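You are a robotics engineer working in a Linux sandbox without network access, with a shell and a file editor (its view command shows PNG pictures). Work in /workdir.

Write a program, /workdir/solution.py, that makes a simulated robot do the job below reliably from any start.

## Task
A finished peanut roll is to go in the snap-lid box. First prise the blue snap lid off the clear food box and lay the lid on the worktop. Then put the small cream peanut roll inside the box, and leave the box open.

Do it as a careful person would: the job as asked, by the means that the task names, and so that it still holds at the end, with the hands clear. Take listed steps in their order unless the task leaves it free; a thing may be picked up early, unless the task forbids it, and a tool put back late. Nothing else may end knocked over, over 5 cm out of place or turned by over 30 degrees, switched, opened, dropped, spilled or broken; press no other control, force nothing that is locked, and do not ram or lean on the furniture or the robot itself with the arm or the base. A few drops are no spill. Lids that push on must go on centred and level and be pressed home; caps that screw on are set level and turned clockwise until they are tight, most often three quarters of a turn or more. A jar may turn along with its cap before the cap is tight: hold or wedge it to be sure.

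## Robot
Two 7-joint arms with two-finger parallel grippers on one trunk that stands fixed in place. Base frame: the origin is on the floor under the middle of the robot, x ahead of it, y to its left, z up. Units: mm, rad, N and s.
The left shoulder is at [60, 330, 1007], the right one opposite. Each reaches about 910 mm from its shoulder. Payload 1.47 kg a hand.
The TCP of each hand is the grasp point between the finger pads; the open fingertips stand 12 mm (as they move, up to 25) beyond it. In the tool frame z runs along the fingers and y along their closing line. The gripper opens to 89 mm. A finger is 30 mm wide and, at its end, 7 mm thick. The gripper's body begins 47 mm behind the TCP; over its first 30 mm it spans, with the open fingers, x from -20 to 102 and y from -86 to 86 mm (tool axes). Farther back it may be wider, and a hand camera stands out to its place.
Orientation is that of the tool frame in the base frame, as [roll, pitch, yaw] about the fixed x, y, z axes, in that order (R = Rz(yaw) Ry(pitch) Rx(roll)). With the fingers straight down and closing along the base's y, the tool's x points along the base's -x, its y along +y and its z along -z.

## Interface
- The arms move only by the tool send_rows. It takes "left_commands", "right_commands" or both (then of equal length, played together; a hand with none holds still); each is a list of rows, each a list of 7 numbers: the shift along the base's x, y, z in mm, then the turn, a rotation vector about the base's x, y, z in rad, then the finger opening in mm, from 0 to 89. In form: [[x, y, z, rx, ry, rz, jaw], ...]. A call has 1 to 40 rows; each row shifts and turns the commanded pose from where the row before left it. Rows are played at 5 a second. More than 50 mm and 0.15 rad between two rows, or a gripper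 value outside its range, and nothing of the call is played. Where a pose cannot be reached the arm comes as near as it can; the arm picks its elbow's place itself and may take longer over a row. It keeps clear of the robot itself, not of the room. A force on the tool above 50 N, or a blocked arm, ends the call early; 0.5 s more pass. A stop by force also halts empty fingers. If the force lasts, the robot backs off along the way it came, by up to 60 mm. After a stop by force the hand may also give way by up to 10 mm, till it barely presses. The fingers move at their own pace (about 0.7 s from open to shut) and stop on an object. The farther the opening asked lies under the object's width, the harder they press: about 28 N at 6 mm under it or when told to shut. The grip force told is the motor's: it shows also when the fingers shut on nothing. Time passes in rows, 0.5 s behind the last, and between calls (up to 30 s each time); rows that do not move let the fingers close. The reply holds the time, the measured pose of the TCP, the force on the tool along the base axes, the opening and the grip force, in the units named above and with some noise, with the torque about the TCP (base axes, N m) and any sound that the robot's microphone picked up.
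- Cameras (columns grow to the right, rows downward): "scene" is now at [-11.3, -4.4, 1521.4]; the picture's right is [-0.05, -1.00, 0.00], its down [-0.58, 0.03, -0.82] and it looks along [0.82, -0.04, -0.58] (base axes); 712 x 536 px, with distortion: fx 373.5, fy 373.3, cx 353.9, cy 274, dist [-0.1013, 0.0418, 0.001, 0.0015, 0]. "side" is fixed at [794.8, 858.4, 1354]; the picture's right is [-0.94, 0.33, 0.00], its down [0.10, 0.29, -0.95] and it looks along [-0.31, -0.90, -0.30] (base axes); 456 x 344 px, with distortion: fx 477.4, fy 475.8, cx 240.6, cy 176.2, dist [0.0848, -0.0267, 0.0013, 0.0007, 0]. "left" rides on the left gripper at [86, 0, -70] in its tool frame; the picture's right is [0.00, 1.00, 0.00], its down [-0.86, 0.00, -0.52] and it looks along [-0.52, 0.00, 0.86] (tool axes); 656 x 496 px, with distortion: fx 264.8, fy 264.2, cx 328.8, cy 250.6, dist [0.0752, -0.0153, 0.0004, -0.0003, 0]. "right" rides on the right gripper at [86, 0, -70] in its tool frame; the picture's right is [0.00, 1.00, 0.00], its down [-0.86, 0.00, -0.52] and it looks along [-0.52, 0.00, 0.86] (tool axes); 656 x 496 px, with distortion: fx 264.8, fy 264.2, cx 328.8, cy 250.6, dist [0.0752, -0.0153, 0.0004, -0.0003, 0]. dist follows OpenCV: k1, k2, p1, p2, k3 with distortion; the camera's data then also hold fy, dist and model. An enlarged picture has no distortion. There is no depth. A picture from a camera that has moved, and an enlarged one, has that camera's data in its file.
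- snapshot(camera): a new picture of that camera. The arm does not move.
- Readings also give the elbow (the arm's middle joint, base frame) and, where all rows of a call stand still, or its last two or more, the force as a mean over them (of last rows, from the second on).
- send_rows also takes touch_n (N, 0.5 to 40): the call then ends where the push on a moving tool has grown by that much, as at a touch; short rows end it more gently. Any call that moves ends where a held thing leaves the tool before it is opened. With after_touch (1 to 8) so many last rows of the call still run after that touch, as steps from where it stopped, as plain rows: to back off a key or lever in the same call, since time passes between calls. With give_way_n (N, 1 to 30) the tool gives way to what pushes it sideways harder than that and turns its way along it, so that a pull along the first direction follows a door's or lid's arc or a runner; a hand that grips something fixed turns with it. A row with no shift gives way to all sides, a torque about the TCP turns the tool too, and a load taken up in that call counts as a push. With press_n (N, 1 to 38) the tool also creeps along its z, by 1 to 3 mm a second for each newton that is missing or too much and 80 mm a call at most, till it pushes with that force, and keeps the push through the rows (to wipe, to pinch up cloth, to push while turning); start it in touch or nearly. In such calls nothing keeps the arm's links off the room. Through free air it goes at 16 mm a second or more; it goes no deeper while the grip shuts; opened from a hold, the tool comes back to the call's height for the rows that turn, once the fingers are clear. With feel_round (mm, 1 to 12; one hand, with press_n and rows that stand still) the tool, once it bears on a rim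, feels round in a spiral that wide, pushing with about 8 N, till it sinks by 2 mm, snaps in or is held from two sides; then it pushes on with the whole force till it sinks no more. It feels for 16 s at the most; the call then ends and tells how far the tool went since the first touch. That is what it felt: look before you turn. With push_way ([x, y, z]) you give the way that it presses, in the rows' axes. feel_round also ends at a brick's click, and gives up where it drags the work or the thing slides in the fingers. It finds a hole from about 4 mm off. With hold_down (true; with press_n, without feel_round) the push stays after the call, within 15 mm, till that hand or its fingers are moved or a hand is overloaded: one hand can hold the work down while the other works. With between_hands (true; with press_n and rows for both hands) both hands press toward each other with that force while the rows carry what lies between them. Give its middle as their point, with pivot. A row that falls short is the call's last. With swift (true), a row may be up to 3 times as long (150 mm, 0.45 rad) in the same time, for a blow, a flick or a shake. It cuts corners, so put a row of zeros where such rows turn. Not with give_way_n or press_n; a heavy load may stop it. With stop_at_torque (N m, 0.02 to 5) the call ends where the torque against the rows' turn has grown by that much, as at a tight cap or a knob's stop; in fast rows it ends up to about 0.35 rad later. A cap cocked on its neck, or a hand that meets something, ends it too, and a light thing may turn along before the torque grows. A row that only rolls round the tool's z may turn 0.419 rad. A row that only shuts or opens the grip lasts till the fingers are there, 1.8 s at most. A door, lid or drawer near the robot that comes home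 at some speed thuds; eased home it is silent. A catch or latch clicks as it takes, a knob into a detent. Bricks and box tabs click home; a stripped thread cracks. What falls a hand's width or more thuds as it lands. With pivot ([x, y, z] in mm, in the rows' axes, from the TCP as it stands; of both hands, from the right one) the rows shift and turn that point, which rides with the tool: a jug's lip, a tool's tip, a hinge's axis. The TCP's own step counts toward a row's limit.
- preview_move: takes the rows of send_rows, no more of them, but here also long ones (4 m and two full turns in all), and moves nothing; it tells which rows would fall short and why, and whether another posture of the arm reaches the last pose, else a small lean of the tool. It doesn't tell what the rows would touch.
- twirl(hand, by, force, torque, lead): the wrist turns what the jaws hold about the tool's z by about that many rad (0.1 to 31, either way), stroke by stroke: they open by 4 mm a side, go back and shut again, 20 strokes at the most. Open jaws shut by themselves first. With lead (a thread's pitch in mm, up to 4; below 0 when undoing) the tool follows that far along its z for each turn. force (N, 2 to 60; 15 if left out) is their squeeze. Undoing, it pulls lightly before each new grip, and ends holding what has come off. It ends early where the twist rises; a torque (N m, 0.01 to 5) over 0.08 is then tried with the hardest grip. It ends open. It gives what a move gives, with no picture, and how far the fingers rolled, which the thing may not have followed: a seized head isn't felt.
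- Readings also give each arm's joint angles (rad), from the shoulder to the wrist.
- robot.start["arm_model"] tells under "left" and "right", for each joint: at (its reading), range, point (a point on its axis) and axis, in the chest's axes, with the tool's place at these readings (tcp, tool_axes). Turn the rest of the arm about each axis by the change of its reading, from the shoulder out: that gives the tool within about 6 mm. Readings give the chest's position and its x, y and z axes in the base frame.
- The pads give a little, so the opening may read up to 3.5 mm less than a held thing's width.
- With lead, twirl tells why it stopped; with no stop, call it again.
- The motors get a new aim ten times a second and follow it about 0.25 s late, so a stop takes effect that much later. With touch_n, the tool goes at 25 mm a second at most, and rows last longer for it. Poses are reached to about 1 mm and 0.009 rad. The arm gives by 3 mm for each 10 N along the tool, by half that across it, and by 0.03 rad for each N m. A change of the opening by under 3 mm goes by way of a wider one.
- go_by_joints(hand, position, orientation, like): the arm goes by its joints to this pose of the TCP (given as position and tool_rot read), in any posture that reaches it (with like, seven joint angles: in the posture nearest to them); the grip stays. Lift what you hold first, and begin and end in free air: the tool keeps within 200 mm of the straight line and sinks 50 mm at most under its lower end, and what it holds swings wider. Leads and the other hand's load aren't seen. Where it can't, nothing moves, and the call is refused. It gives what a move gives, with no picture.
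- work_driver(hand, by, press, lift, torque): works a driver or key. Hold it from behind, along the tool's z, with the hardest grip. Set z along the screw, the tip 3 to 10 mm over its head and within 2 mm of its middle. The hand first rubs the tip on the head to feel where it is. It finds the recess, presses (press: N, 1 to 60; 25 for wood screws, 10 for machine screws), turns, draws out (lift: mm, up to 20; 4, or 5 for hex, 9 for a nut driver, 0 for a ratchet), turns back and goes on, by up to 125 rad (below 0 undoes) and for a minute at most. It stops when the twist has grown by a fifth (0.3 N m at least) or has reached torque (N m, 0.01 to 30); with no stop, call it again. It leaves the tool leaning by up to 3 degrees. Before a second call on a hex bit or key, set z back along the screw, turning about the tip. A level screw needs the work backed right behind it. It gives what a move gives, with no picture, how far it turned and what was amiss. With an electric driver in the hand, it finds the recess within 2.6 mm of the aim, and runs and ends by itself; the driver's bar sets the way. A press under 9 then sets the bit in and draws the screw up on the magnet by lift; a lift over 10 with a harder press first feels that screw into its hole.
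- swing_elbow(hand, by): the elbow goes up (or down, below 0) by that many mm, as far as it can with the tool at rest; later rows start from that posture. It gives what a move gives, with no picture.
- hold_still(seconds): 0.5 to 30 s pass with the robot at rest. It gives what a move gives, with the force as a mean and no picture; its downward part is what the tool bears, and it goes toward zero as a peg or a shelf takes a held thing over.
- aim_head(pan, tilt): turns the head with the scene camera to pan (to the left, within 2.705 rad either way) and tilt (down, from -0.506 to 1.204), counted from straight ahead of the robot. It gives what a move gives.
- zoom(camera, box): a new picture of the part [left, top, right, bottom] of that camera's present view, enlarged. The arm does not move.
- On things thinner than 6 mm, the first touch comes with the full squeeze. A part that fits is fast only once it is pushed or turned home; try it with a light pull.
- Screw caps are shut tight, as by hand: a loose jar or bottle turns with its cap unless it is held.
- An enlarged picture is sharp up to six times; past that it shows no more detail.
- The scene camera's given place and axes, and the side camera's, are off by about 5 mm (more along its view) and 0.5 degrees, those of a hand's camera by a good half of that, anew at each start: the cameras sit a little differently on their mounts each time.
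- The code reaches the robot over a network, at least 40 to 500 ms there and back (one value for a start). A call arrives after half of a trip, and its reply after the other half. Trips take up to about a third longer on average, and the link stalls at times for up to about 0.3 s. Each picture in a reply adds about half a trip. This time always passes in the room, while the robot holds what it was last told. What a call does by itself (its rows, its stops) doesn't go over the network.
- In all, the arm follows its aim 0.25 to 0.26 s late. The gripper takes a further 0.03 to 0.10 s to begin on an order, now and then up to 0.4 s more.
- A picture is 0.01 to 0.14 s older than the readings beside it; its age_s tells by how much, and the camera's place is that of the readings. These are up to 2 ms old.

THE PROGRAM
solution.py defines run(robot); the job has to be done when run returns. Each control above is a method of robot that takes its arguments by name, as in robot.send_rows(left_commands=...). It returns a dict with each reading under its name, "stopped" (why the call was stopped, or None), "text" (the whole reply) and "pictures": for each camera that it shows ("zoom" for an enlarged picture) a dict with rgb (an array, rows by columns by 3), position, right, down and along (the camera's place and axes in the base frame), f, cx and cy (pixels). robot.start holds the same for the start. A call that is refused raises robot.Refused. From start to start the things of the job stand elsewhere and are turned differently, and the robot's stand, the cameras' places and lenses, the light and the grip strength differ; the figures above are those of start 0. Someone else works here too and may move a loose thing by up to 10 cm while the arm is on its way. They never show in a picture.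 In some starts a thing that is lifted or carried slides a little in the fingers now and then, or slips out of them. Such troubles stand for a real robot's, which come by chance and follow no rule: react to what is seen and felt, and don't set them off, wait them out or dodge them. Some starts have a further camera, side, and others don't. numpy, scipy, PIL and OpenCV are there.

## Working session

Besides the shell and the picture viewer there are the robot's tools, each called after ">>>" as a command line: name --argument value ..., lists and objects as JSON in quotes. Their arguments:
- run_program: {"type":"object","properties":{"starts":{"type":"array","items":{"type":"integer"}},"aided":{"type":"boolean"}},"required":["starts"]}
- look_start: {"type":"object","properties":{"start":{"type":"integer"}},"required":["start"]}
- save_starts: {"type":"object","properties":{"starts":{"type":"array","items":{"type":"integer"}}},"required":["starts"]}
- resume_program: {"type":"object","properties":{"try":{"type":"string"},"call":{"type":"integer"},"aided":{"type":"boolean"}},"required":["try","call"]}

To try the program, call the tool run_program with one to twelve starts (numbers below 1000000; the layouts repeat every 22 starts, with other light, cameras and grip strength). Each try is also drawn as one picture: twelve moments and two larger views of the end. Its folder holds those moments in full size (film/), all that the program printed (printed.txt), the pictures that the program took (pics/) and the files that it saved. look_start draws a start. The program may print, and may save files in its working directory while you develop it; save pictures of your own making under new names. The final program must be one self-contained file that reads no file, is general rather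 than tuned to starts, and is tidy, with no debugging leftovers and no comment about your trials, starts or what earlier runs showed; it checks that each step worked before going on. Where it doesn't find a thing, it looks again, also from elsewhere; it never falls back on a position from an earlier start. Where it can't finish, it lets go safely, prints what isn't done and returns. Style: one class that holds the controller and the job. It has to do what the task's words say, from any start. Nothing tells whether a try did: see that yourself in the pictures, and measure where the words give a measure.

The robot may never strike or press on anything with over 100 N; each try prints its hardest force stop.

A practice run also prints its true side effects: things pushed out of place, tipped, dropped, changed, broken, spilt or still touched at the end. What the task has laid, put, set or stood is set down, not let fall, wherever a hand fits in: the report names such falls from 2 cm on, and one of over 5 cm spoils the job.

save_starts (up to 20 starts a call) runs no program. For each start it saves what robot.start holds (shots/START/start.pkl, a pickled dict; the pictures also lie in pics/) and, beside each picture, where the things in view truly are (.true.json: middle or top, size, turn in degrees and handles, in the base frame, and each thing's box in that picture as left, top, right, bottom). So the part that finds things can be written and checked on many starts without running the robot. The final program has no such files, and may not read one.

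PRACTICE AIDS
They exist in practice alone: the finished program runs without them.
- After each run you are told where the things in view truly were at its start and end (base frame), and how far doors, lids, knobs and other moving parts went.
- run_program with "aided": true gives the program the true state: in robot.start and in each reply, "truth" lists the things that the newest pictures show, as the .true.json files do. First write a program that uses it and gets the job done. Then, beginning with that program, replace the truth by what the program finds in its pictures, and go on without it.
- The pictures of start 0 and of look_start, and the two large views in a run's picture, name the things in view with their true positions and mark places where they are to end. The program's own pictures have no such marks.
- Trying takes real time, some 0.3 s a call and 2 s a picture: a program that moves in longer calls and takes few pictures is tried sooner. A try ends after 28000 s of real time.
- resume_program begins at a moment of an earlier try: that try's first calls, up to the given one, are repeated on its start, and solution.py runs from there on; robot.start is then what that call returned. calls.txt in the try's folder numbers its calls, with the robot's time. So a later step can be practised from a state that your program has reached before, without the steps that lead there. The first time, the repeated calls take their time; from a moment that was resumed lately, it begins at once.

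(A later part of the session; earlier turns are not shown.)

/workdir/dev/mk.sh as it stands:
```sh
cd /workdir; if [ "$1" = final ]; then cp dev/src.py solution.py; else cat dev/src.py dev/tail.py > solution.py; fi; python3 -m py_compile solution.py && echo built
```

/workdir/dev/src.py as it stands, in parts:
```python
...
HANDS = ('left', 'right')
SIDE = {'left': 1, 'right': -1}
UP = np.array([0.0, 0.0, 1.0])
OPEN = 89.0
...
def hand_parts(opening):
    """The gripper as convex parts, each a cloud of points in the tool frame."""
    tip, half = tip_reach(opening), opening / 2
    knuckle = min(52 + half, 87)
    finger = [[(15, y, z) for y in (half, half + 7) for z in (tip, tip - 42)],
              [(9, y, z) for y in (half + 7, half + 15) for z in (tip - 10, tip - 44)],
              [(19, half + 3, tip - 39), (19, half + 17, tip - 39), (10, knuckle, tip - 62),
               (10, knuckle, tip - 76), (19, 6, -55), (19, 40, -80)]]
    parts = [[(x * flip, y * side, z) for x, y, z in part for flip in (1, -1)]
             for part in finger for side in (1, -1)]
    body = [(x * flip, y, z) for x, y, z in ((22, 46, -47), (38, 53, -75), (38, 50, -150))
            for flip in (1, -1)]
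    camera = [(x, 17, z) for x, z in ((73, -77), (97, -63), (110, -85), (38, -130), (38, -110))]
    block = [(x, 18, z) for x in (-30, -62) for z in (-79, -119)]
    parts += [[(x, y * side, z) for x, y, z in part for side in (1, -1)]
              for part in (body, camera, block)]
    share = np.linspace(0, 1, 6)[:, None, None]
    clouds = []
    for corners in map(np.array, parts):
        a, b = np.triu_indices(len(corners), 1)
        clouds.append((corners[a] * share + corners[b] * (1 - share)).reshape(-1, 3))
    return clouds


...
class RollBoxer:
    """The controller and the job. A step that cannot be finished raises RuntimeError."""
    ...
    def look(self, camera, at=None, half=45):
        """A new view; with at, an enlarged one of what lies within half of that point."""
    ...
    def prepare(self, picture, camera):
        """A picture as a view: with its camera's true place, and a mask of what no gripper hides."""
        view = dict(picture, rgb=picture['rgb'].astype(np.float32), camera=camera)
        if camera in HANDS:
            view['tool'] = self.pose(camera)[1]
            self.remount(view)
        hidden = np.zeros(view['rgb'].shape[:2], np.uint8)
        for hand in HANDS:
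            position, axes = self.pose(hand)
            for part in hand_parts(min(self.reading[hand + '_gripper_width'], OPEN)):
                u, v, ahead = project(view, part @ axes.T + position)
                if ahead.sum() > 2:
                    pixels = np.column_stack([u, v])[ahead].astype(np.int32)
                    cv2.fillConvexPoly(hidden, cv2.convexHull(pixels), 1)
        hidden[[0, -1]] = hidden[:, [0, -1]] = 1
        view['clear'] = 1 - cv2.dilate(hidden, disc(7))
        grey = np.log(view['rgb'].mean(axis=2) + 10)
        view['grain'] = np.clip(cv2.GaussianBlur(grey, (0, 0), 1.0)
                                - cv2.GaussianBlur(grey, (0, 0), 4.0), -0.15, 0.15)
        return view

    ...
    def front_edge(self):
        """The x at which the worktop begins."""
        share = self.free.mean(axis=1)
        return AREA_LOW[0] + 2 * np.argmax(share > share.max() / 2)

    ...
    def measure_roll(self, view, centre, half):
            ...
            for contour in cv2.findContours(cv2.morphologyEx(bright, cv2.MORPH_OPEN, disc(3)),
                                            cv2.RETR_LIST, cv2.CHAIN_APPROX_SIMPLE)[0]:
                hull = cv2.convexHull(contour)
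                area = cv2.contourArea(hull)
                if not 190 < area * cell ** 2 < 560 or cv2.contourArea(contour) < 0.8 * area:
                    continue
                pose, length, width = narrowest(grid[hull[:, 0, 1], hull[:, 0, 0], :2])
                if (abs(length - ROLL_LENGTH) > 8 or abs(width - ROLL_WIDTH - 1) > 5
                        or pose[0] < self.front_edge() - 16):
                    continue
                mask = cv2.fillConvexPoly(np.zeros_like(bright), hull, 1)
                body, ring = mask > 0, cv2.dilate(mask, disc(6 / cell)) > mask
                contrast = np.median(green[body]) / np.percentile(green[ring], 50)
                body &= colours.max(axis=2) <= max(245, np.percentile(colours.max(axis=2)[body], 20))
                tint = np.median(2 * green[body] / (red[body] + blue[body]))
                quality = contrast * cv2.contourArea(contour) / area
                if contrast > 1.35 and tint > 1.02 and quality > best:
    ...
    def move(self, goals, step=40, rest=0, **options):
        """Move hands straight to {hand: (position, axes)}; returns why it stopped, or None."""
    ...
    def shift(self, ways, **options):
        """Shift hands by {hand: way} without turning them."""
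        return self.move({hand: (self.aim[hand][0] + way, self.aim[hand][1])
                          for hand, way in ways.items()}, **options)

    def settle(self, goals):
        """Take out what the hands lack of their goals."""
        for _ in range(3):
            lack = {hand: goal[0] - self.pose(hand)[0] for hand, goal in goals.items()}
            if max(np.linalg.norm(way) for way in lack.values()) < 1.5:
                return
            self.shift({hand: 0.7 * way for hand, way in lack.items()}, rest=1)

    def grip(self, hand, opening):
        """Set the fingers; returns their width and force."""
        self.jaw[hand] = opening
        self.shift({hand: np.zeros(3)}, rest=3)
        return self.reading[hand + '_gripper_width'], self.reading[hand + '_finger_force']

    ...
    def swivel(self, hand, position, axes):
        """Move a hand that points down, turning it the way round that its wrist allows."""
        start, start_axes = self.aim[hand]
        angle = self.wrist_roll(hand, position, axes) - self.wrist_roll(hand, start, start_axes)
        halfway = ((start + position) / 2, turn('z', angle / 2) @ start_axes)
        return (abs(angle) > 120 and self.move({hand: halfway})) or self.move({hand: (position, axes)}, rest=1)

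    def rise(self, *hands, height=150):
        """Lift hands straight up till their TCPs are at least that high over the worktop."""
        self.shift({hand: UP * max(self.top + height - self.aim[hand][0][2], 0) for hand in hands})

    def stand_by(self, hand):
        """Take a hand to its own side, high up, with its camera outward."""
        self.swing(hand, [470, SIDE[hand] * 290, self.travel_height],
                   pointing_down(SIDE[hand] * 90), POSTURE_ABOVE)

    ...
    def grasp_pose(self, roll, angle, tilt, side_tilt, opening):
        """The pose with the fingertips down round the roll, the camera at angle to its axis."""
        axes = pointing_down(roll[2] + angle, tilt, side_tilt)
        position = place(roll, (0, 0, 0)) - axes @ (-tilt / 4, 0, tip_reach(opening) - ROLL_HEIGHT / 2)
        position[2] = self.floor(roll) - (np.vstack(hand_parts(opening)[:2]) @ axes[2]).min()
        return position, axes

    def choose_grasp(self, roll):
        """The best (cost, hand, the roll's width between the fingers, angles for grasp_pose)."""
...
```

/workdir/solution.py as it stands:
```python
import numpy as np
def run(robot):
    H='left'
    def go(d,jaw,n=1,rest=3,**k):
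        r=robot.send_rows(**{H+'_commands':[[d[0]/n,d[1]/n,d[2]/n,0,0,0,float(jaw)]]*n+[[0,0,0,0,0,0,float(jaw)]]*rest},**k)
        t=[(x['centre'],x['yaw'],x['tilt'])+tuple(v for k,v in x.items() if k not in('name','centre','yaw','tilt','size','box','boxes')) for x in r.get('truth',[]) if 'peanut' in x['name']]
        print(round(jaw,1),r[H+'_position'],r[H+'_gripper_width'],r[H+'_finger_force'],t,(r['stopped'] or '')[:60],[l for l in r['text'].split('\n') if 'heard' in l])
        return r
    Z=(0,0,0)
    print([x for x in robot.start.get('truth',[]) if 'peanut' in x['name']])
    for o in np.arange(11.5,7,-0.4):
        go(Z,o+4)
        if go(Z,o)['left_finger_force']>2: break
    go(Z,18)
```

```bash
cd /workdir && python3 - <<'E'
s=open('dev/src.py').read()
s=s.replace("""            for part in hand_parts(min(self.reading[hand + '_gripper_width'], OPEN)):
                u, v""","""            parts = hand_parts(min(self.reading[hand + '_gripper_width'], OPEN))
            for part in parts[:-1] if hand == camera else parts:
                u, v""")
s=s.replace("for part in (body, camera, block)]","for part in (body, block, camera)]")
s=s.replace('"""The gripper as convex parts, each a cloud of points in the tool frame."""','"""The gripper as convex clouds of points in the tool frame: fingers first, the camera last."""')
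s=s.replace("pose[0] < self.front_edge() - 16","pose[0] < self.front_edge() + 4")
open('dev/src.py','w').write(s)
E
cat > dev/exp_tail.py <<'E'

def run(robot):
    b=RollBoxer(robot)
    def tr(r,name): return [x for x in r.get('truth',[]) if name in x['name']]
    b.move({hand: ([400, SIDE[hand] * 240, b.travel_height], b.aim[hand][1]) for hand in HANDS})
    t=tr(robot.start,'peanut')[0]; bx=tr(robot.start,'food box')[0]
    b.top=870.; b.free=np.ones((280,500),np.uint8); b.box=np.array([*bx['centre'][:2],0.]); b.lid=np.array([*b.box,52.]); b.roll=np.array([*t['centre'][:2],t['yaw']])
    _,H,width,angles=b.choose_grasp(b.roll)
    b.stand_by(H); b.jaw[H]=op=width+16
    position,axes=b.grasp_pose(b.roll,*angles,op)
    b.swivel(H,position+UP*170,axes); b.move({H:(position+UP*16,axes)},step=20); b.settle({H:(position+UP*16,axes)})
    b.look(H)
    touched=b.shift({H:-20*UP},step=1.5,touch_n=2)
    b.jaw[H]=width+6; b.shift({H:UP*(1.2 if touched else 0)})
    out=[]
    def st(tag):
        r=b.reading; x=tr(r,'peanut'); x=x[0] if x else dict(tilt='?',centre=[0,0,0])
        out.append(f"{tag}>{r[H+'_gripper_width']}/{r[H+'_finger_force']} t{x['tilt']} z{x['centre'][2]:.0f}"+(' STOP' if r['stopped'] else '')+''.join(l for l in r['text'].split('\n') if 'heard' in l))
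    def g(o,show=True):
        f=b.grip(H,o)[1]
        if show: st(round(o,1))
        return f
    print(H,angles,b.reading[H+'_position'])
#BODY
    b.rise(H)
    print(' | '.join(out))
E
cat > dev/x.sh <<'E'
cd /workdir; python3 - "$1" <<'P'
import sys
open('solution.py','w').write(open('dev/src.py').read()+open('dev/exp_tail.py').read().replace('#BODY','\n'.join('    '+l for l in sys.argv[1].split('\n'))))
P
E
sh dev/x.sh "for o in np.arange(11.5,7,-0.4):
    g(o+4,0)
    if g(o)>2: break
b.shift({H:15*UP},step=5,rest=1); st('up'); b.shift({H:-15*UP},step=3); g(20)"
```

```text
(no output)
```

>>> run_program --starts '[10,32,54,1,3,4,9,14]' --aided true

```text
start 10: the program ran to its end; ended at 42 s after 22 calls; force stops 0; side effects: none; picture: runs/017_start10/film.png
truly, at the start (base frame, mm): food box middle [600.0, -110.0, 900.0], turned 0.0 degrees; frying cupboard worktop top [758.0, -280.0, 870.0], turned -90.0 degrees; dropped peanut roll middle [480.0, 167.0, 875.0], turned 81.0 degrees; lid middle [600.0, -110.0, 929.0], turned 0.0 degrees; kitchen scale tare button middle [512.0, 445.0, 929.0], slid to -0.0 (shut 0.0, open 2.0)
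truly, at the end (base frame, mm): food box middle [600.0, -110.0, 900.0], turned 0.0 degrees; frying cupboard worktop top [758.0, -280.0, 870.0], turned -90.0 degrees; dropped peanut roll middle [480.0, 168.0, 875.0], turned 81.0 degrees; kitchen scale tare button middle [512.0, 445.0, 929.0], slid to -0.0 (shut 0.0, open 2.0); lid middle [600.0, -110.0, 929.0], turned 0.0 degrees; kitchen scale middle [598.0, 500.0, 919.0], turned -90.0 degrees
truly, parts that move: kitchen scale tare button slides from 0 (shut) to 2 (open) mm: -0 at the start, -0 to -0 on the way, -0 at the end; left frying cupboard door turns from 0 (shut) to 108 (open) degrees: 0 at the start, 0 to 0 on the way, 0 at the end
left (0, 0, 0) [479.6, 166.3, 896.3]
11.5>11.7/0.1 t6 z875 | 11.1>10.8/0.8 t7 z875 | 10.7>11.1/0.5 t6 z875 | 10.3>10.6/1.0 t6 z875 | 9.9>10.4/2.3 t5 z875 | up>10.4/2.5 t5 z890 | 20>20.0/0.1 t6 z875

start 32: the program ran to its end; ended at 51 s after 29 calls; force stops 0; side effects: roll dropped broken; picture: runs/017_start32/film.png
truly, at the start (base frame, mm): food box middle [600.0, -110.0, 900.0], turned 0.0 degrees; frying cupboard worktop top [758.0, -280.0, 870.0], turned -90.0 degrees; dropped peanut roll middle [480.0, 167.0, 875.0], turned 81.0 degrees; lid middle [600.0, -110.0, 929.0], turned 0.0 degrees; kitchen scale tare button middle [512.0, 445.0, 929.0], slid to -0.0 (shut 0.0, open 2.0)
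truly, at the end (base frame, mm): food box middle [600.0, -110.0, 900.0], turned 0.0 degrees; frying cupboard worktop top [758.0, -280.0, 870.0], turned -90.0 degrees; dropped peanut roll middle [503.0, 161.0, 873.0], turned 85.0 degrees; kitchen scale tare button middle [512.0, 445.0, 929.0], slid to -0.0 (shut 0.0, open 2.0); lid middle [600.0, -110.0, 929.0], turned 0.0 degrees; kitchen scale middle [598.0, 500.0, 919.0], turned -90.0 degrees
truly, parts that move: kitchen scale tare button slides from 0 (shut) to 2 (open) mm: -0 at the start, -0 to -0 on the way, -0 at the end; left frying cupboard door turns from 0 (shut) to 108 (open) degrees: 0 at the start, 0 to 0 on the way, 0 at the end
left (0, 0, 0) [479.8, 167.0, 896.5]
11.5>11.4/0.0 t6 z875 | 11.1>11.4/0.5 t7 z875 | 10.7>11.5/1.2 t5 z875 | 10.3>10.7/1.4 t6 z875 | 9.9>10.1/0.1 t14 z874 STOP | 9.5>9.4/0.1 t48 z874 | 9.1>9.2/0.8 t67 z873 | 8.7>8.9/1.4 t81 z873 | 8.3>6.5/8.7 t98 z874 | up>9.3/0.0 t133 z873 STOP | 20>20.1/0.0 t100 z873

start 54: the program ran to its end; ended at 41 s after 21 calls; force stops 0; side effects: none; picture: runs/017_start54/film.png
truly, at the start (base frame, mm): food box middle [600.0, -110.0, 900.0], turned 0.0 degrees; frying cupboard worktop top [758.0, -280.0, 870.0], turned -90.0 degrees; dropped peanut roll middle [480.0, 167.0, 875.0], turned 81.0 degrees; lid middle [600.0, -110.0, 929.0], turned 0.0 degrees
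truly, at the end (base frame, mm): food box middle [600.0, -110.0, 900.0], turned 0.0 degrees; frying cupboard worktop top [758.0, -280.0, 870.0], turned -90.0 degrees; dropped peanut roll middle [482.0, 167.0, 875.0], turned 81.0 degrees; kitchen scale tare button middle [512.0, 445.0, 929.0], slid to -0.0 (shut 0.0, open 2.0); lid middle [600.0, -110.0, 929.0], turned 0.0 degrees; kitchen scale middle [598.0, 500.0, 919.0], turned -90.0 degrees
truly, parts that move: kitchen scale tare button slides from 0 (shut) to 2 (open) mm: -0 at the start, -0 to -0 on the way, -0 at the end; left frying cupboard door turns from 0 (shut) to 108 (open) degrees: 0 at the start, 0 to 0 on the way, 0 at the end
left (0, 0, 0) [480.2, 166.7, 896.0]
11.5>11.4/0.2 t5 z875 | 11.1>11.8/0.1 t6 z875 | 10.7>10.9/1.7 t6 z875 | 10.3>10.3/1.4 t5 z875 | 9.9>9.3/6.4 t7 z875 | up>9.3/6.4 t7 z890 | 20>19.5/0.0 t19 z875

start 1: the program ran to its end; ended at 42 s after 19 calls; force stops 0; side effects: none; picture: runs/017_start1/film.png
truly, at the start (base frame, mm): food box middle [600.0, -51.0, 900.0], turned 0.0 degrees; frying cupboard worktop top [758.0, -230.0, 870.0], turned -90.0 degrees; dropped peanut roll middle [625.0, 198.0, 875.0], turned 150.0 degrees; lid middle [600.0, -51.0, 929.0], turned 0.0 degrees; kitchen scale tare button middle [512.0, 495.0, 929.0], slid to -0.0 (shut 0.0, open 2.0)
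truly, at the end (base frame, mm): food box middle [600.0, -51.0, 900.0], turned 0.0 degrees; frying cupboard worktop top [758.0, -230.0, 870.0], turned -90.0 degrees; dropped peanut roll middle [625.0, 200.0, 875.0], turned 150.0 degrees; lid middle [600.0, -51.0, 929.0], turned 0.0 degrees; kitchen scale tare button middle [512.0, 495.0, 929.0], slid to -0.0 (shut 0.0, open 2.0); kitchen roll middle [958.0, 219.0, 985.0], turned 0.0 degrees; kitchen scale middle [598.0, 550.0, 919.0], turned -90.0 degrees; lid middle [908.0, 510.0, 1029.0], turned -90.0 degrees; flour jar middle [908.0, 510.0, 971.0], turned -90.0 degrees
truly, parts that move: kitchen scale tare button slides from 0 (shut) to 2 (open) mm: -0 at the start, -0 to -0 on the way, -0 at the end; left frying cupboard door turns from 0 (shut) to 108 (open) degrees: 0 at the start, 0 to 0 on the way, 0 at the end
left (180, 0, 0) [625.4, 198.2, 896.4]
11.5>11.0/0.6 t6 z875 | 11.1>11.7/0.4 t6 z875 | 10.7>10.8/0.7 t6 z875 | 10.3>9.4/6.6 t9 z875 | up>9.4/6.8 t9 z891 | 20>20.0/0.0 t6 z875

start 3: the program ran to its end; ended at 59 s after 35 calls; force stops 0; side effects: roll dropped broken; picture: runs/017_start3/film.png
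truly, at the start (base frame, mm): food box middle [600.0, -113.0, 900.0], turned 0.0 degrees; frying cupboard worktop top [758.0, -230.0, 870.0], turned -90.0 degrees; dropped peanut roll middle [506.0, 199.0, 875.0], turned -82.0 degrees; lid middle [600.0, -113.0, 929.0], turned 0.0 degrees
truly, at the end (base frame, mm): food box middle [600.0, -113.0, 900.0], turned 0.0 degrees; frying cupboard worktop top [758.0, -230.0, 870.0], turned -90.0 degrees; dropped peanut roll middle [506.0, 199.0, 875.0], turned -82.0 degrees; kitchen scale tare button middle [512.0, 495.0, 929.0], slid to -0.0 (shut 0.0, open 2.0); lid middle [600.0, -113.0, 929.0], turned 0.0 degrees; kitchen scale middle [598.0, 550.0, 919.0], turned -90.0 degrees
truly, parts that move: kitchen scale tare button slides from 0 (shut) to 2 (open) mm: -0 at the start, -0 to -0 on the way, -0 at the end; left frying cupboard door turns from 0 (shut) to 108 (open) degrees: 0 at the start, 0 to 0 on the way, 0 at the end
left (180, 0, 0) [505.9, 198.7, 896.0]
11.5>11.8/0.0 t6 z875 | 11.1>11.2/0.6 t7 z875 | 10.7>11.1/0.0 t5 z875 | 10.3>10.8/1.4 t7 z875 | 9.9>10.4/1.8 t5 z875 | 9.5>8.8/0.1 t6 z875 STOP | 9.1>9.5/0.2 t6 z875 | 8.7>9.8/0.1 t6 z875 | 8.3>9.2/0.0 t6 z875 | 7.9>8.5/0.5 t6 z875 | 7.5>7.5/2.0 t5 z875 | 7.1>7.8/1.2 t7 z875 | up>7.8/1.7 t7 z890 | 20>19.4/0.1 t6 z875

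start 4: the program ran to its end; ended at 45 s after 23 calls; force stops 0; side effects: none; picture: runs/017_start4/film.png
truly, at the start (base frame, mm): food box middle [600.0, -85.0, 900.0], turned 0.0 degrees; frying cupboard worktop top [758.0, -280.0, 870.0], turned -90.0 degrees; dropped peanut roll middle [658.0, 183.0, 875.0], turned -89.0 degrees; lid middle [600.0, -85.0, 929.0], turned 0.0 degrees; kitchen scale tare button middle [512.0, 445.0, 929.0], slid to -0.0 (shut 0.0, open 2.0)
truly, at the end (base frame, mm): food box middle [600.0, -85.0, 900.0], turned 0.0 degrees; frying cupboard worktop top [758.0, -280.0, 870.0], turned -90.0 degrees; dropped peanut roll middle [658.0, 183.0, 875.0], turned -89.0 degrees; lid middle [600.0, -85.0, 929.0], turned 0.0 degrees; kitchen roll middle [958.0, 185.0, 985.0], turned 0.0 degrees; kitchen scale tare button middle [512.0, 445.0, 929.0], slid to -0.0 (shut 0.0, open 2.0); kitchen scale middle [598.0, 500.0, 919.0], turned -90.0 degrees; flour jar middle [908.0, 460.0, 971.0], turned -90.0 degrees
truly, parts that move: kitchen scale tare button slides from 0 (shut) to 2 (open) mm: -0 at the start, -0 to -0 on the way, -0 at the end
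left (180, 0, 0) [658.1, 182.9, 896.2]
11.5>11.5/0.0 t6 z875 | 11.1>11.5/0.1 t6 z875 | 10.7>11.0/0.8 t6 z875 | 10.3>10.7/1.2 t7 z875 | 9.9>10.8/1.1 t5 z875 | 9.5>10.3/2.7 t7 z875 | up>10.3/2.0 t7 z890 | 20>20.0/0.0 t6 z875

start 9: the program ran to its end; ended at 52 s after 25 calls; force stops 0; side effects: none; picture: runs/017_start9/film.png
truly, at the start (base frame, mm): food box middle [600.0, -134.0, 900.0], turned 0.0 degrees; frying cupboard worktop top [758.0, -230.0, 870.0], turned -90.0 degrees; dropped peanut roll middle [546.0, 146.0, 875.0], turned -54.0 degrees; lid middle [600.0, -134.0, 929.0], turned 0.0 degrees
truly, at the end (base frame, mm): food box middle [600.0, -134.0, 900.0], turned 0.0 degrees; frying cupboard worktop top [758.0, -230.0, 870.0], turned -90.0 degrees; dropped peanut roll middle [548.0, 146.0, 875.0], turned -54.0 degrees; lid middle [600.0, -134.0, 929.0], turned 0.0 degrees; kitchen scale tare button middle [512.0, 495.0, 929.0], slid to -0.0 (shut 0.0, open 2.0); kitchen roll middle [958.0, 136.0, 985.0], turned 0.0 degrees; kitchen scale middle [598.0, 550.0, 919.0], turned -90.0 degrees
truly, parts that move: kitchen scale tare button slides from 0 (shut) to 2 (open) mm: -0 at the start, -0 to -0 on the way, -0 at the end; left frying cupboard door turns from 0 (shut) to 108 (open) degrees: 0 at the start, 0 to 0 on the way, 0 at the end
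left (0, 0, 0) [546.0, 147.2, 896.0]
11.5>11.9/0.0 t6 z875 | 11.1>11.2/0.7 t5 z875 | 10.7>11.3/1.1 t6 z875 | 10.3>10.8/1.5 t5 z875 | 9.9>10.4/2.0 t6 z875 | 9.5>8.9/6.1 t6 z875 | up>8.9/6.7 t6 z888 | 20>19.5/0.0 t6 z875

start 14: the program ran to its end; ended at 44 s after 22 calls; force stops 0; side effects: none; picture: runs/017_start14/film.png
truly, at the start (base frame, mm): food box middle [600.0, -82.0, 900.0], turned 0.0 degrees; frying cupboard worktop top [758.0, -230.0, 870.0], turned -90.0 degrees; dropped peanut roll middle [649.0, 153.0, 875.0], turned 21.0 degrees; lid middle [600.0, -82.0, 929.0], turned 0.0 degrees; kitchen scale tare button middle [512.0, 495.0, 929.0], slid to -0.0 (shut 0.0, open 2.0)
truly, at the end (base frame, mm): food box middle [600.0, -82.0, 900.0], turned 0.0 degrees; frying cupboard worktop top [758.0, -230.0, 870.0], turned -90.0 degrees; dropped peanut roll middle [649.0, 153.0, 875.0], turned 21.0 degrees; lid middle [600.0, -82.0, 929.0], turned 0.0 degrees; kitchen roll middle [958.0, 188.0, 985.0], turned 0.0 degrees; kitchen scale middle [598.0, 550.0, 919.0], turned -90.0 degrees; flour jar middle [908.0, 510.0, 971.0], turned -90.0 degrees
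truly, parts that move: kitchen scale tare button slides from 0 (shut) to 2 (open) mm: -0 at the start, -0 to -0 on the way, -0 at the end; left frying cupboard door turns from 0 (shut) to 108 (open) degrees: 0 at the start, 0 to 0 on the way, 0 at the end
left (0, 0, 0) [648.7, 152.6, 896.0]
11.5>11.4/0.6 t2 z875 | 11.1>11.8/0.3 t5 z875 | 10.7>10.9/0.7 t6 z875 | 10.3>10.5/1.2 t5 z875 | 9.9>10.6/2.8 t7 z875 | up>10.6/2.3 t7 z889 | 20>20.1/0.2 t6 z875
```

```bash
cd /workdir && sh dev/x.sh "ask,frm={625:(10.3,15),506:(9,15),658:(8,15),546:(7,15),649:(9,28),657:(8,28)}[int(t['centre'][0])]
print('ask',ask,'from',frm)
for k in range(16):
    g(frm,0); g(ask)
    if b.reading['stopped']: break
g(20)"
```

```text
(no output)
```

>>> run_program --starts '[1,3,4,9,14,5]' --aided true

```text
start 1: the program ran to its end; ended at 62 s after 29 calls; force stops 0; side effects: none; picture: runs/018_start1/film.png
truly, at the start (base frame, mm): food box middle [600.0, -51.0, 900.0], turned 0.0 degrees; frying cupboard worktop top [758.0, -230.0, 870.0], turned -90.0 degrees; dropped peanut roll middle [625.0, 198.0, 875.0], turned 150.0 degrees; lid middle [600.0, -51.0, 929.0], turned 0.0 degrees; kitchen scale tare button middle [512.0, 495.0, 929.0], slid to -0.0 (shut 0.0, open 2.0)
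truly, at the end (base frame, mm): food box middle [600.0, -51.0, 900.0], turned 0.0 degrees; frying cupboard worktop top [758.0, -230.0, 870.0], turned -90.0 degrees; dropped peanut roll middle [626.0, 197.0, 875.0], turned 150.0 degrees; lid middle [600.0, -51.0, 929.0], turned 0.0 degrees; kitchen scale tare button middle [512.0, 495.0, 929.0], slid to -0.0 (shut 0.0, open 2.0); kitchen roll middle [958.0, 219.0, 985.0], turned 0.0 degrees; kitchen scale middle [598.0, 550.0, 919.0], turned -90.0 degrees; lid middle [908.0, 510.0, 1029.0], turned -90.0 degrees; flour jar middle [908.0, 510.0, 971.0], turned -90.0 degrees
truly, parts that move: kitchen scale tare button slides from 0 (shut) to 2 (open) mm: -0 at the start, -0 to -0 on the way, -0 at the end; left frying cupboard door turns from 0 (shut) to 108 (open) degrees: 0 at the start, 0 to 0 on the way, 0 at the end
left (180, 0, 0) [624.8, 198.2, 896.1]
ask 10.3 from 15
10.3>10.5/1.6 t13 z875 | 10.3>10.6/1.3 t5 z875 | 10.3>10.4/1.5 t7 z875 | 10.3>11.0/1.1 t5 z875 | 10.3>9.2/6.7 t7 z875 | 10.3>10.3/1.5 t5 z875 | 10.3>10.8/0.3 t7 z875 | 10.3>9.0/6.1 t10 z875 | 10.3>10.7/1.4 t2 z875 | 10.3>10.8/0.1 t10 z874 STOP | 20>20.4/0.0 t10 z875

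start 3: the program ran to its end; ended at 37 s after 19 calls; force stops 0; side effects: none; picture: runs/018_start3/film.png
truly, at the start (base frame, mm): food box middle [600.0, -113.0, 900.0], turned 0.0 degrees; frying cupboard worktop top [758.0, -230.0, 870.0], turned -90.0 degrees; dropped peanut roll middle [506.0, 199.0, 875.0], turned -82.0 degrees; lid middle [600.0, -113.0, 929.0], turned 0.0 degrees
truly, at the end (base frame, mm): food box middle [600.0, -113.0, 900.0], turned 0.0 degrees; frying cupboard worktop top [758.0, -230.0, 870.0], turned -90.0 degrees; dropped peanut roll middle [506.0, 199.0, 875.0], turned -82.0 degrees; kitchen scale tare button middle [512.0, 495.0, 929.0], slid to -0.0 (shut 0.0, open 2.0); lid middle [600.0, -113.0, 929.0], turned 0.0 degrees; kitchen scale middle [598.0, 550.0, 919.0], turned -90.0 degrees
truly, parts that move: kitchen scale tare button slides from 0 (shut) to 2 (open) mm: -0 at the start, -0 to -0 on the way, -0 at the end; left frying cupboard door turns from 0 (shut) to 108 (open) degrees: 0 at the start, 0 to 0 on the way, 0 at the end
left (180, 0, 0) [506.0, 198.4, 896.1]
ask 9 from 15
9>9.0/8.0 t6 z875 | 9>9.6/2.6 t4 z875 | 9>9.5/1.5 t7 z875 | 9>10.0/2.0 t5 z875 | 9>8.8/0.1 t6 z875 STOP | 20>19.9/0.1 t6 z875

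start 4: the program ran to its end; ended at 71 s after 41 calls; force stops 0; side effects: none; picture: runs/018_start4/film.png
truly, at the start (base frame, mm): food box middle [600.0, -85.0, 900.0], turned 0.0 degrees; frying cupboard worktop top [758.0, -280.0, 870.0], turned -90.0 degrees; dropped peanut roll middle [658.0, 183.0, 875.0], turned -89.0 degrees; lid middle [600.0, -85.0, 929.0], turned 0.0 degrees; kitchen scale tare button middle [512.0, 445.0, 929.0], slid to -0.0 (shut 0.0, open 2.0)
truly, at the end (base frame, mm): food box middle [600.0, -85.0, 900.0], turned 0.0 degrees; frying cupboard worktop top [758.0, -280.0, 870.0], turned -90.0 degrees; dropped peanut roll middle [658.0, 183.0, 875.0], turned -89.0 degrees; lid middle [600.0, -85.0, 929.0], turned 0.0 degrees; kitchen roll middle [958.0, 185.0, 985.0], turned 0.0 degrees; kitchen scale tare button middle [512.0, 445.0, 929.0], slid to -0.0 (shut 0.0, open 2.0); kitchen scale middle [598.0, 500.0, 919.0], turned -90.0 degrees; flour jar middle [908.0, 460.0, 971.0], turned -90.0 degrees
truly, parts that move: kitchen scale tare button slides from 0 (shut) to 2 (open) mm: -0 at the start, -0 to -0 on the way, -0 at the end
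left (180, 0, 0) [658.2, 183.1, 896.2]
ask 8 from 15
8>9.4/4.9 t7 z875 | 8>10.0/3.0 t5 z875 | 8>9.6/5.0 t8 z875 | 8>9.9/3.6 t4 z875 | 8>9.7/4.5 t7 z875 | 8>8.4/8.8 t4 z875 | 8>9.2/3.1 t8 z875 | 8>9.7/2.3 t4 z875 | 8>8.1/10.5 t6 z875 | 8>8.1/9.8 t5 z875 | 8>8.1/9.9 t7 z875 | 8>8.6/4.1 t10 z875 | 8>8.1/10.1 t11 z875 | 8>8.0/10.8 t5 z875 | 8>7.7/11.9 t11 z875 | 8>9.0/1.9 t5 z875 | 20>20.5/0.0 t8 z875

start 9: the program ran to its end; ended at 87 s after 42 calls; force stops 0; side effects: roll dropped broken; picture: runs/018_start9/film.png
truly, at the start (base frame, mm): food box middle [600.0, -134.0, 900.0], turned 0.0 degrees; frying cupboard worktop top [758.0, -230.0, 870.0], turned -90.0 degrees; dropped peanut roll middle [546.0, 146.0, 875.0], turned -54.0 degrees; lid middle [600.0, -134.0, 929.0], turned 0.0 degrees
truly, at the end (base frame, mm): food box middle [600.0, -134.0, 900.0], turned 0.0 degrees; frying cupboard worktop top [758.0, -230.0, 870.0], turned -90.0 degrees; dropped peanut roll middle [549.0, 147.0, 873.0], turned -54.0 degrees; lid middle [600.0, -134.0, 929.0], turned 0.0 degrees; kitchen scale tare button middle [512.0, 495.0, 929.0], slid to -0.0 (shut 0.0, open 2.0); kitchen roll middle [958.0, 136.0, 985.0], turned 0.0 degrees; kitchen scale middle [598.0, 550.0, 919.0], turned -90.0 degrees
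truly, parts that move: kitchen scale tare button slides from 0 (shut) to 2 (open) mm: -0 at the start, -0 to -0 on the way, -0 at the end; left frying cupboard door turns from 0 (shut) to 108 (open) degrees: 0 at the start, 0 to 0 on the way, 0 at the end
left (0, 0, 0) [546.3, 146.4, 896.4]
ask 7 from 15
7>4.3/20.1 t9 z875 | 7>4.4/11.2 t6 z875 | 7>3.1/10.2 t133 z874 | 7>8.1/0.2 t82 z873 | 7>8.3/0.1 t81 z873 | 7>5.9/0.0 t81 z873 | 7>6.1/0.1 t81 z873 | 7>6.0/0.1 t81 z873 | 7>6.3/0.0 t81 z873 | 7>6.7/0.0 t81 z873 | 7>7.2/0.1 t81 z873 | 7>6.6/0.1 t81 z873 | 7>6.6/0.0 t81 z873 | 7>7.9/0.1 t81 z873 | 7>8.0/0.1 t81 z873 | 7>8.0/0.1 t81 z873 | 20>19.8/0.0 t81 z873

start 14: the program ran to its end; ended at 26 s after 11 calls; force stops 0; side effects: none; picture: runs/018_start14/film.png
truly, at the start (base frame, mm): food box middle [600.0, -82.0, 900.0], turned 0.0 degrees; frying cupboard worktop top [758.0, -230.0, 870.0], turned -90.0 degrees; dropped peanut roll middle [649.0, 153.0, 875.0], turned 21.0 degrees; lid middle [600.0, -82.0, 929.0], turned 0.0 degrees; kitchen scale tare button middle [512.0, 495.0, 929.0], slid to -0.0 (shut 0.0, open 2.0)
truly, at the end (base frame, mm): food box middle [600.0, -82.0, 900.0], turned 0.0 degrees; frying cupboard worktop top [758.0, -230.0, 870.0], turned -90.0 degrees; dropped peanut roll middle [649.0, 152.0, 875.0], turned 21.0 degrees; lid middle [600.0, -82.0, 929.0], turned 0.0 degrees; kitchen roll middle [958.0, 188.0, 985.0], turned 0.0 degrees; kitchen scale middle [598.0, 550.0, 919.0], turned -90.0 degrees; flour jar middle [908.0, 510.0, 971.0], turned -90.0 degrees
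truly, parts that move: kitchen scale tare button slides from 0 (shut) to 2 (open) mm: -0 at the start, -0 to -0 on the way, -0 at the end; left frying cupboard door turns from 0 (shut) to 108 (open) degrees: 0 at the start, 0 to 0 on the way, 0 at the end
left (0, 0, 0) [649.2, 152.4, 896.2]
ask 9 from 28
9>9.6/0.1 t6 z875 STOP | 20>19.7/0.0 t6 z875

start 5: the program ran to its end; ended at 80 s after 41 calls; force stops 0; side effects: roll dropped broken; picture: runs/018_start5/film.png
truly, at the start (base frame, mm): food box middle [600.0, -171.0, 900.0], turned 0.0 degrees; frying cupboard worktop top [758.0, -330.0, 870.0], turned -90.0 degrees; dropped peanut roll middle [657.0, 137.0, 875.0], turned -65.0 degrees; lid middle [600.0, -171.0, 929.0], turned 0.0 degrees; kitchen scale tare button middle [512.0, 395.0, 929.0], slid to -0.0 (shut 0.0, open 2.0)
truly, at the end (base frame, mm): food box middle [600.0, -171.0, 900.0], turned 0.0 degrees; frying cupboard worktop top [758.0, -330.0, 870.0], turned -90.0 degrees; dropped peanut roll middle [657.0, 137.0, 875.0], turned -65.0 degrees; lid middle [600.0, -171.0, 929.0], turned 0.0 degrees; kitchen scale tare button middle [512.0, 395.0, 929.0], slid to -0.0 (shut 0.0, open 2.0); kitchen roll middle [958.0, 99.0, 985.0], turned 0.0 degrees; kitchen scale middle [598.0, 450.0, 919.0], turned -90.0 degrees; lid middle [908.0, 410.0, 1029.0], turned -90.0 degrees; flour jar middle [908.0, 410.0, 971.0], turned -90.0 degrees
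truly, parts that move: kitchen scale tare button slides from 0 (shut) to 2 (open) mm: -0 at the start, -0 to -0 on the way, -0 at the end
left (180, 0, 0) [657.1, 136.7, 895.8]
ask 8 from 28
8>9.5/5.0 t10 z875 | 8>5.6/15.0 t19 z875 | 8>7.9/0.2 t19 z875 | 8>8.1/0.0 t19 z875 | 8>7.8/0.0 t19 z875 | 8>8.0/0.0 t19 z875 | 8>8.2/0.1 t19 z875 | 8>8.6/0.0 t19 z875 | 8>7.2/0.1 t19 z875 | 8>8.3/0.1 t19 z875 | 8>7.1/0.7 t19 z875 | 8>8.0/0.0 t19 z875 | 8>8.4/0.1 t19 z875 | 8>8.7/0.0 t19 z875 | 8>7.5/0.1 t19 z875 | 8>7.5/0.0 t19 z875 | 20>19.8/0.0 t19 z875
```

```bash
cd /workdir && sh dev/x.sh "ask={625:11.0,506:10.7,658:10.7,546:10.4,649:10.4,657:11.0}[int(t['centre'][0])]
print('ask',ask)
for k in range(14):
    g(ask); b.shift({H:15*UP},step=5,rest=1); st('up'); b.move({H:(np.append(position[:2],b.aim[H][0][2]-15) if not b.reading['stopped'] else position+1.2*UP,axes)},step=3); g(17,0); out.append('\n')
g(20)"
```

```text
(no output)
```

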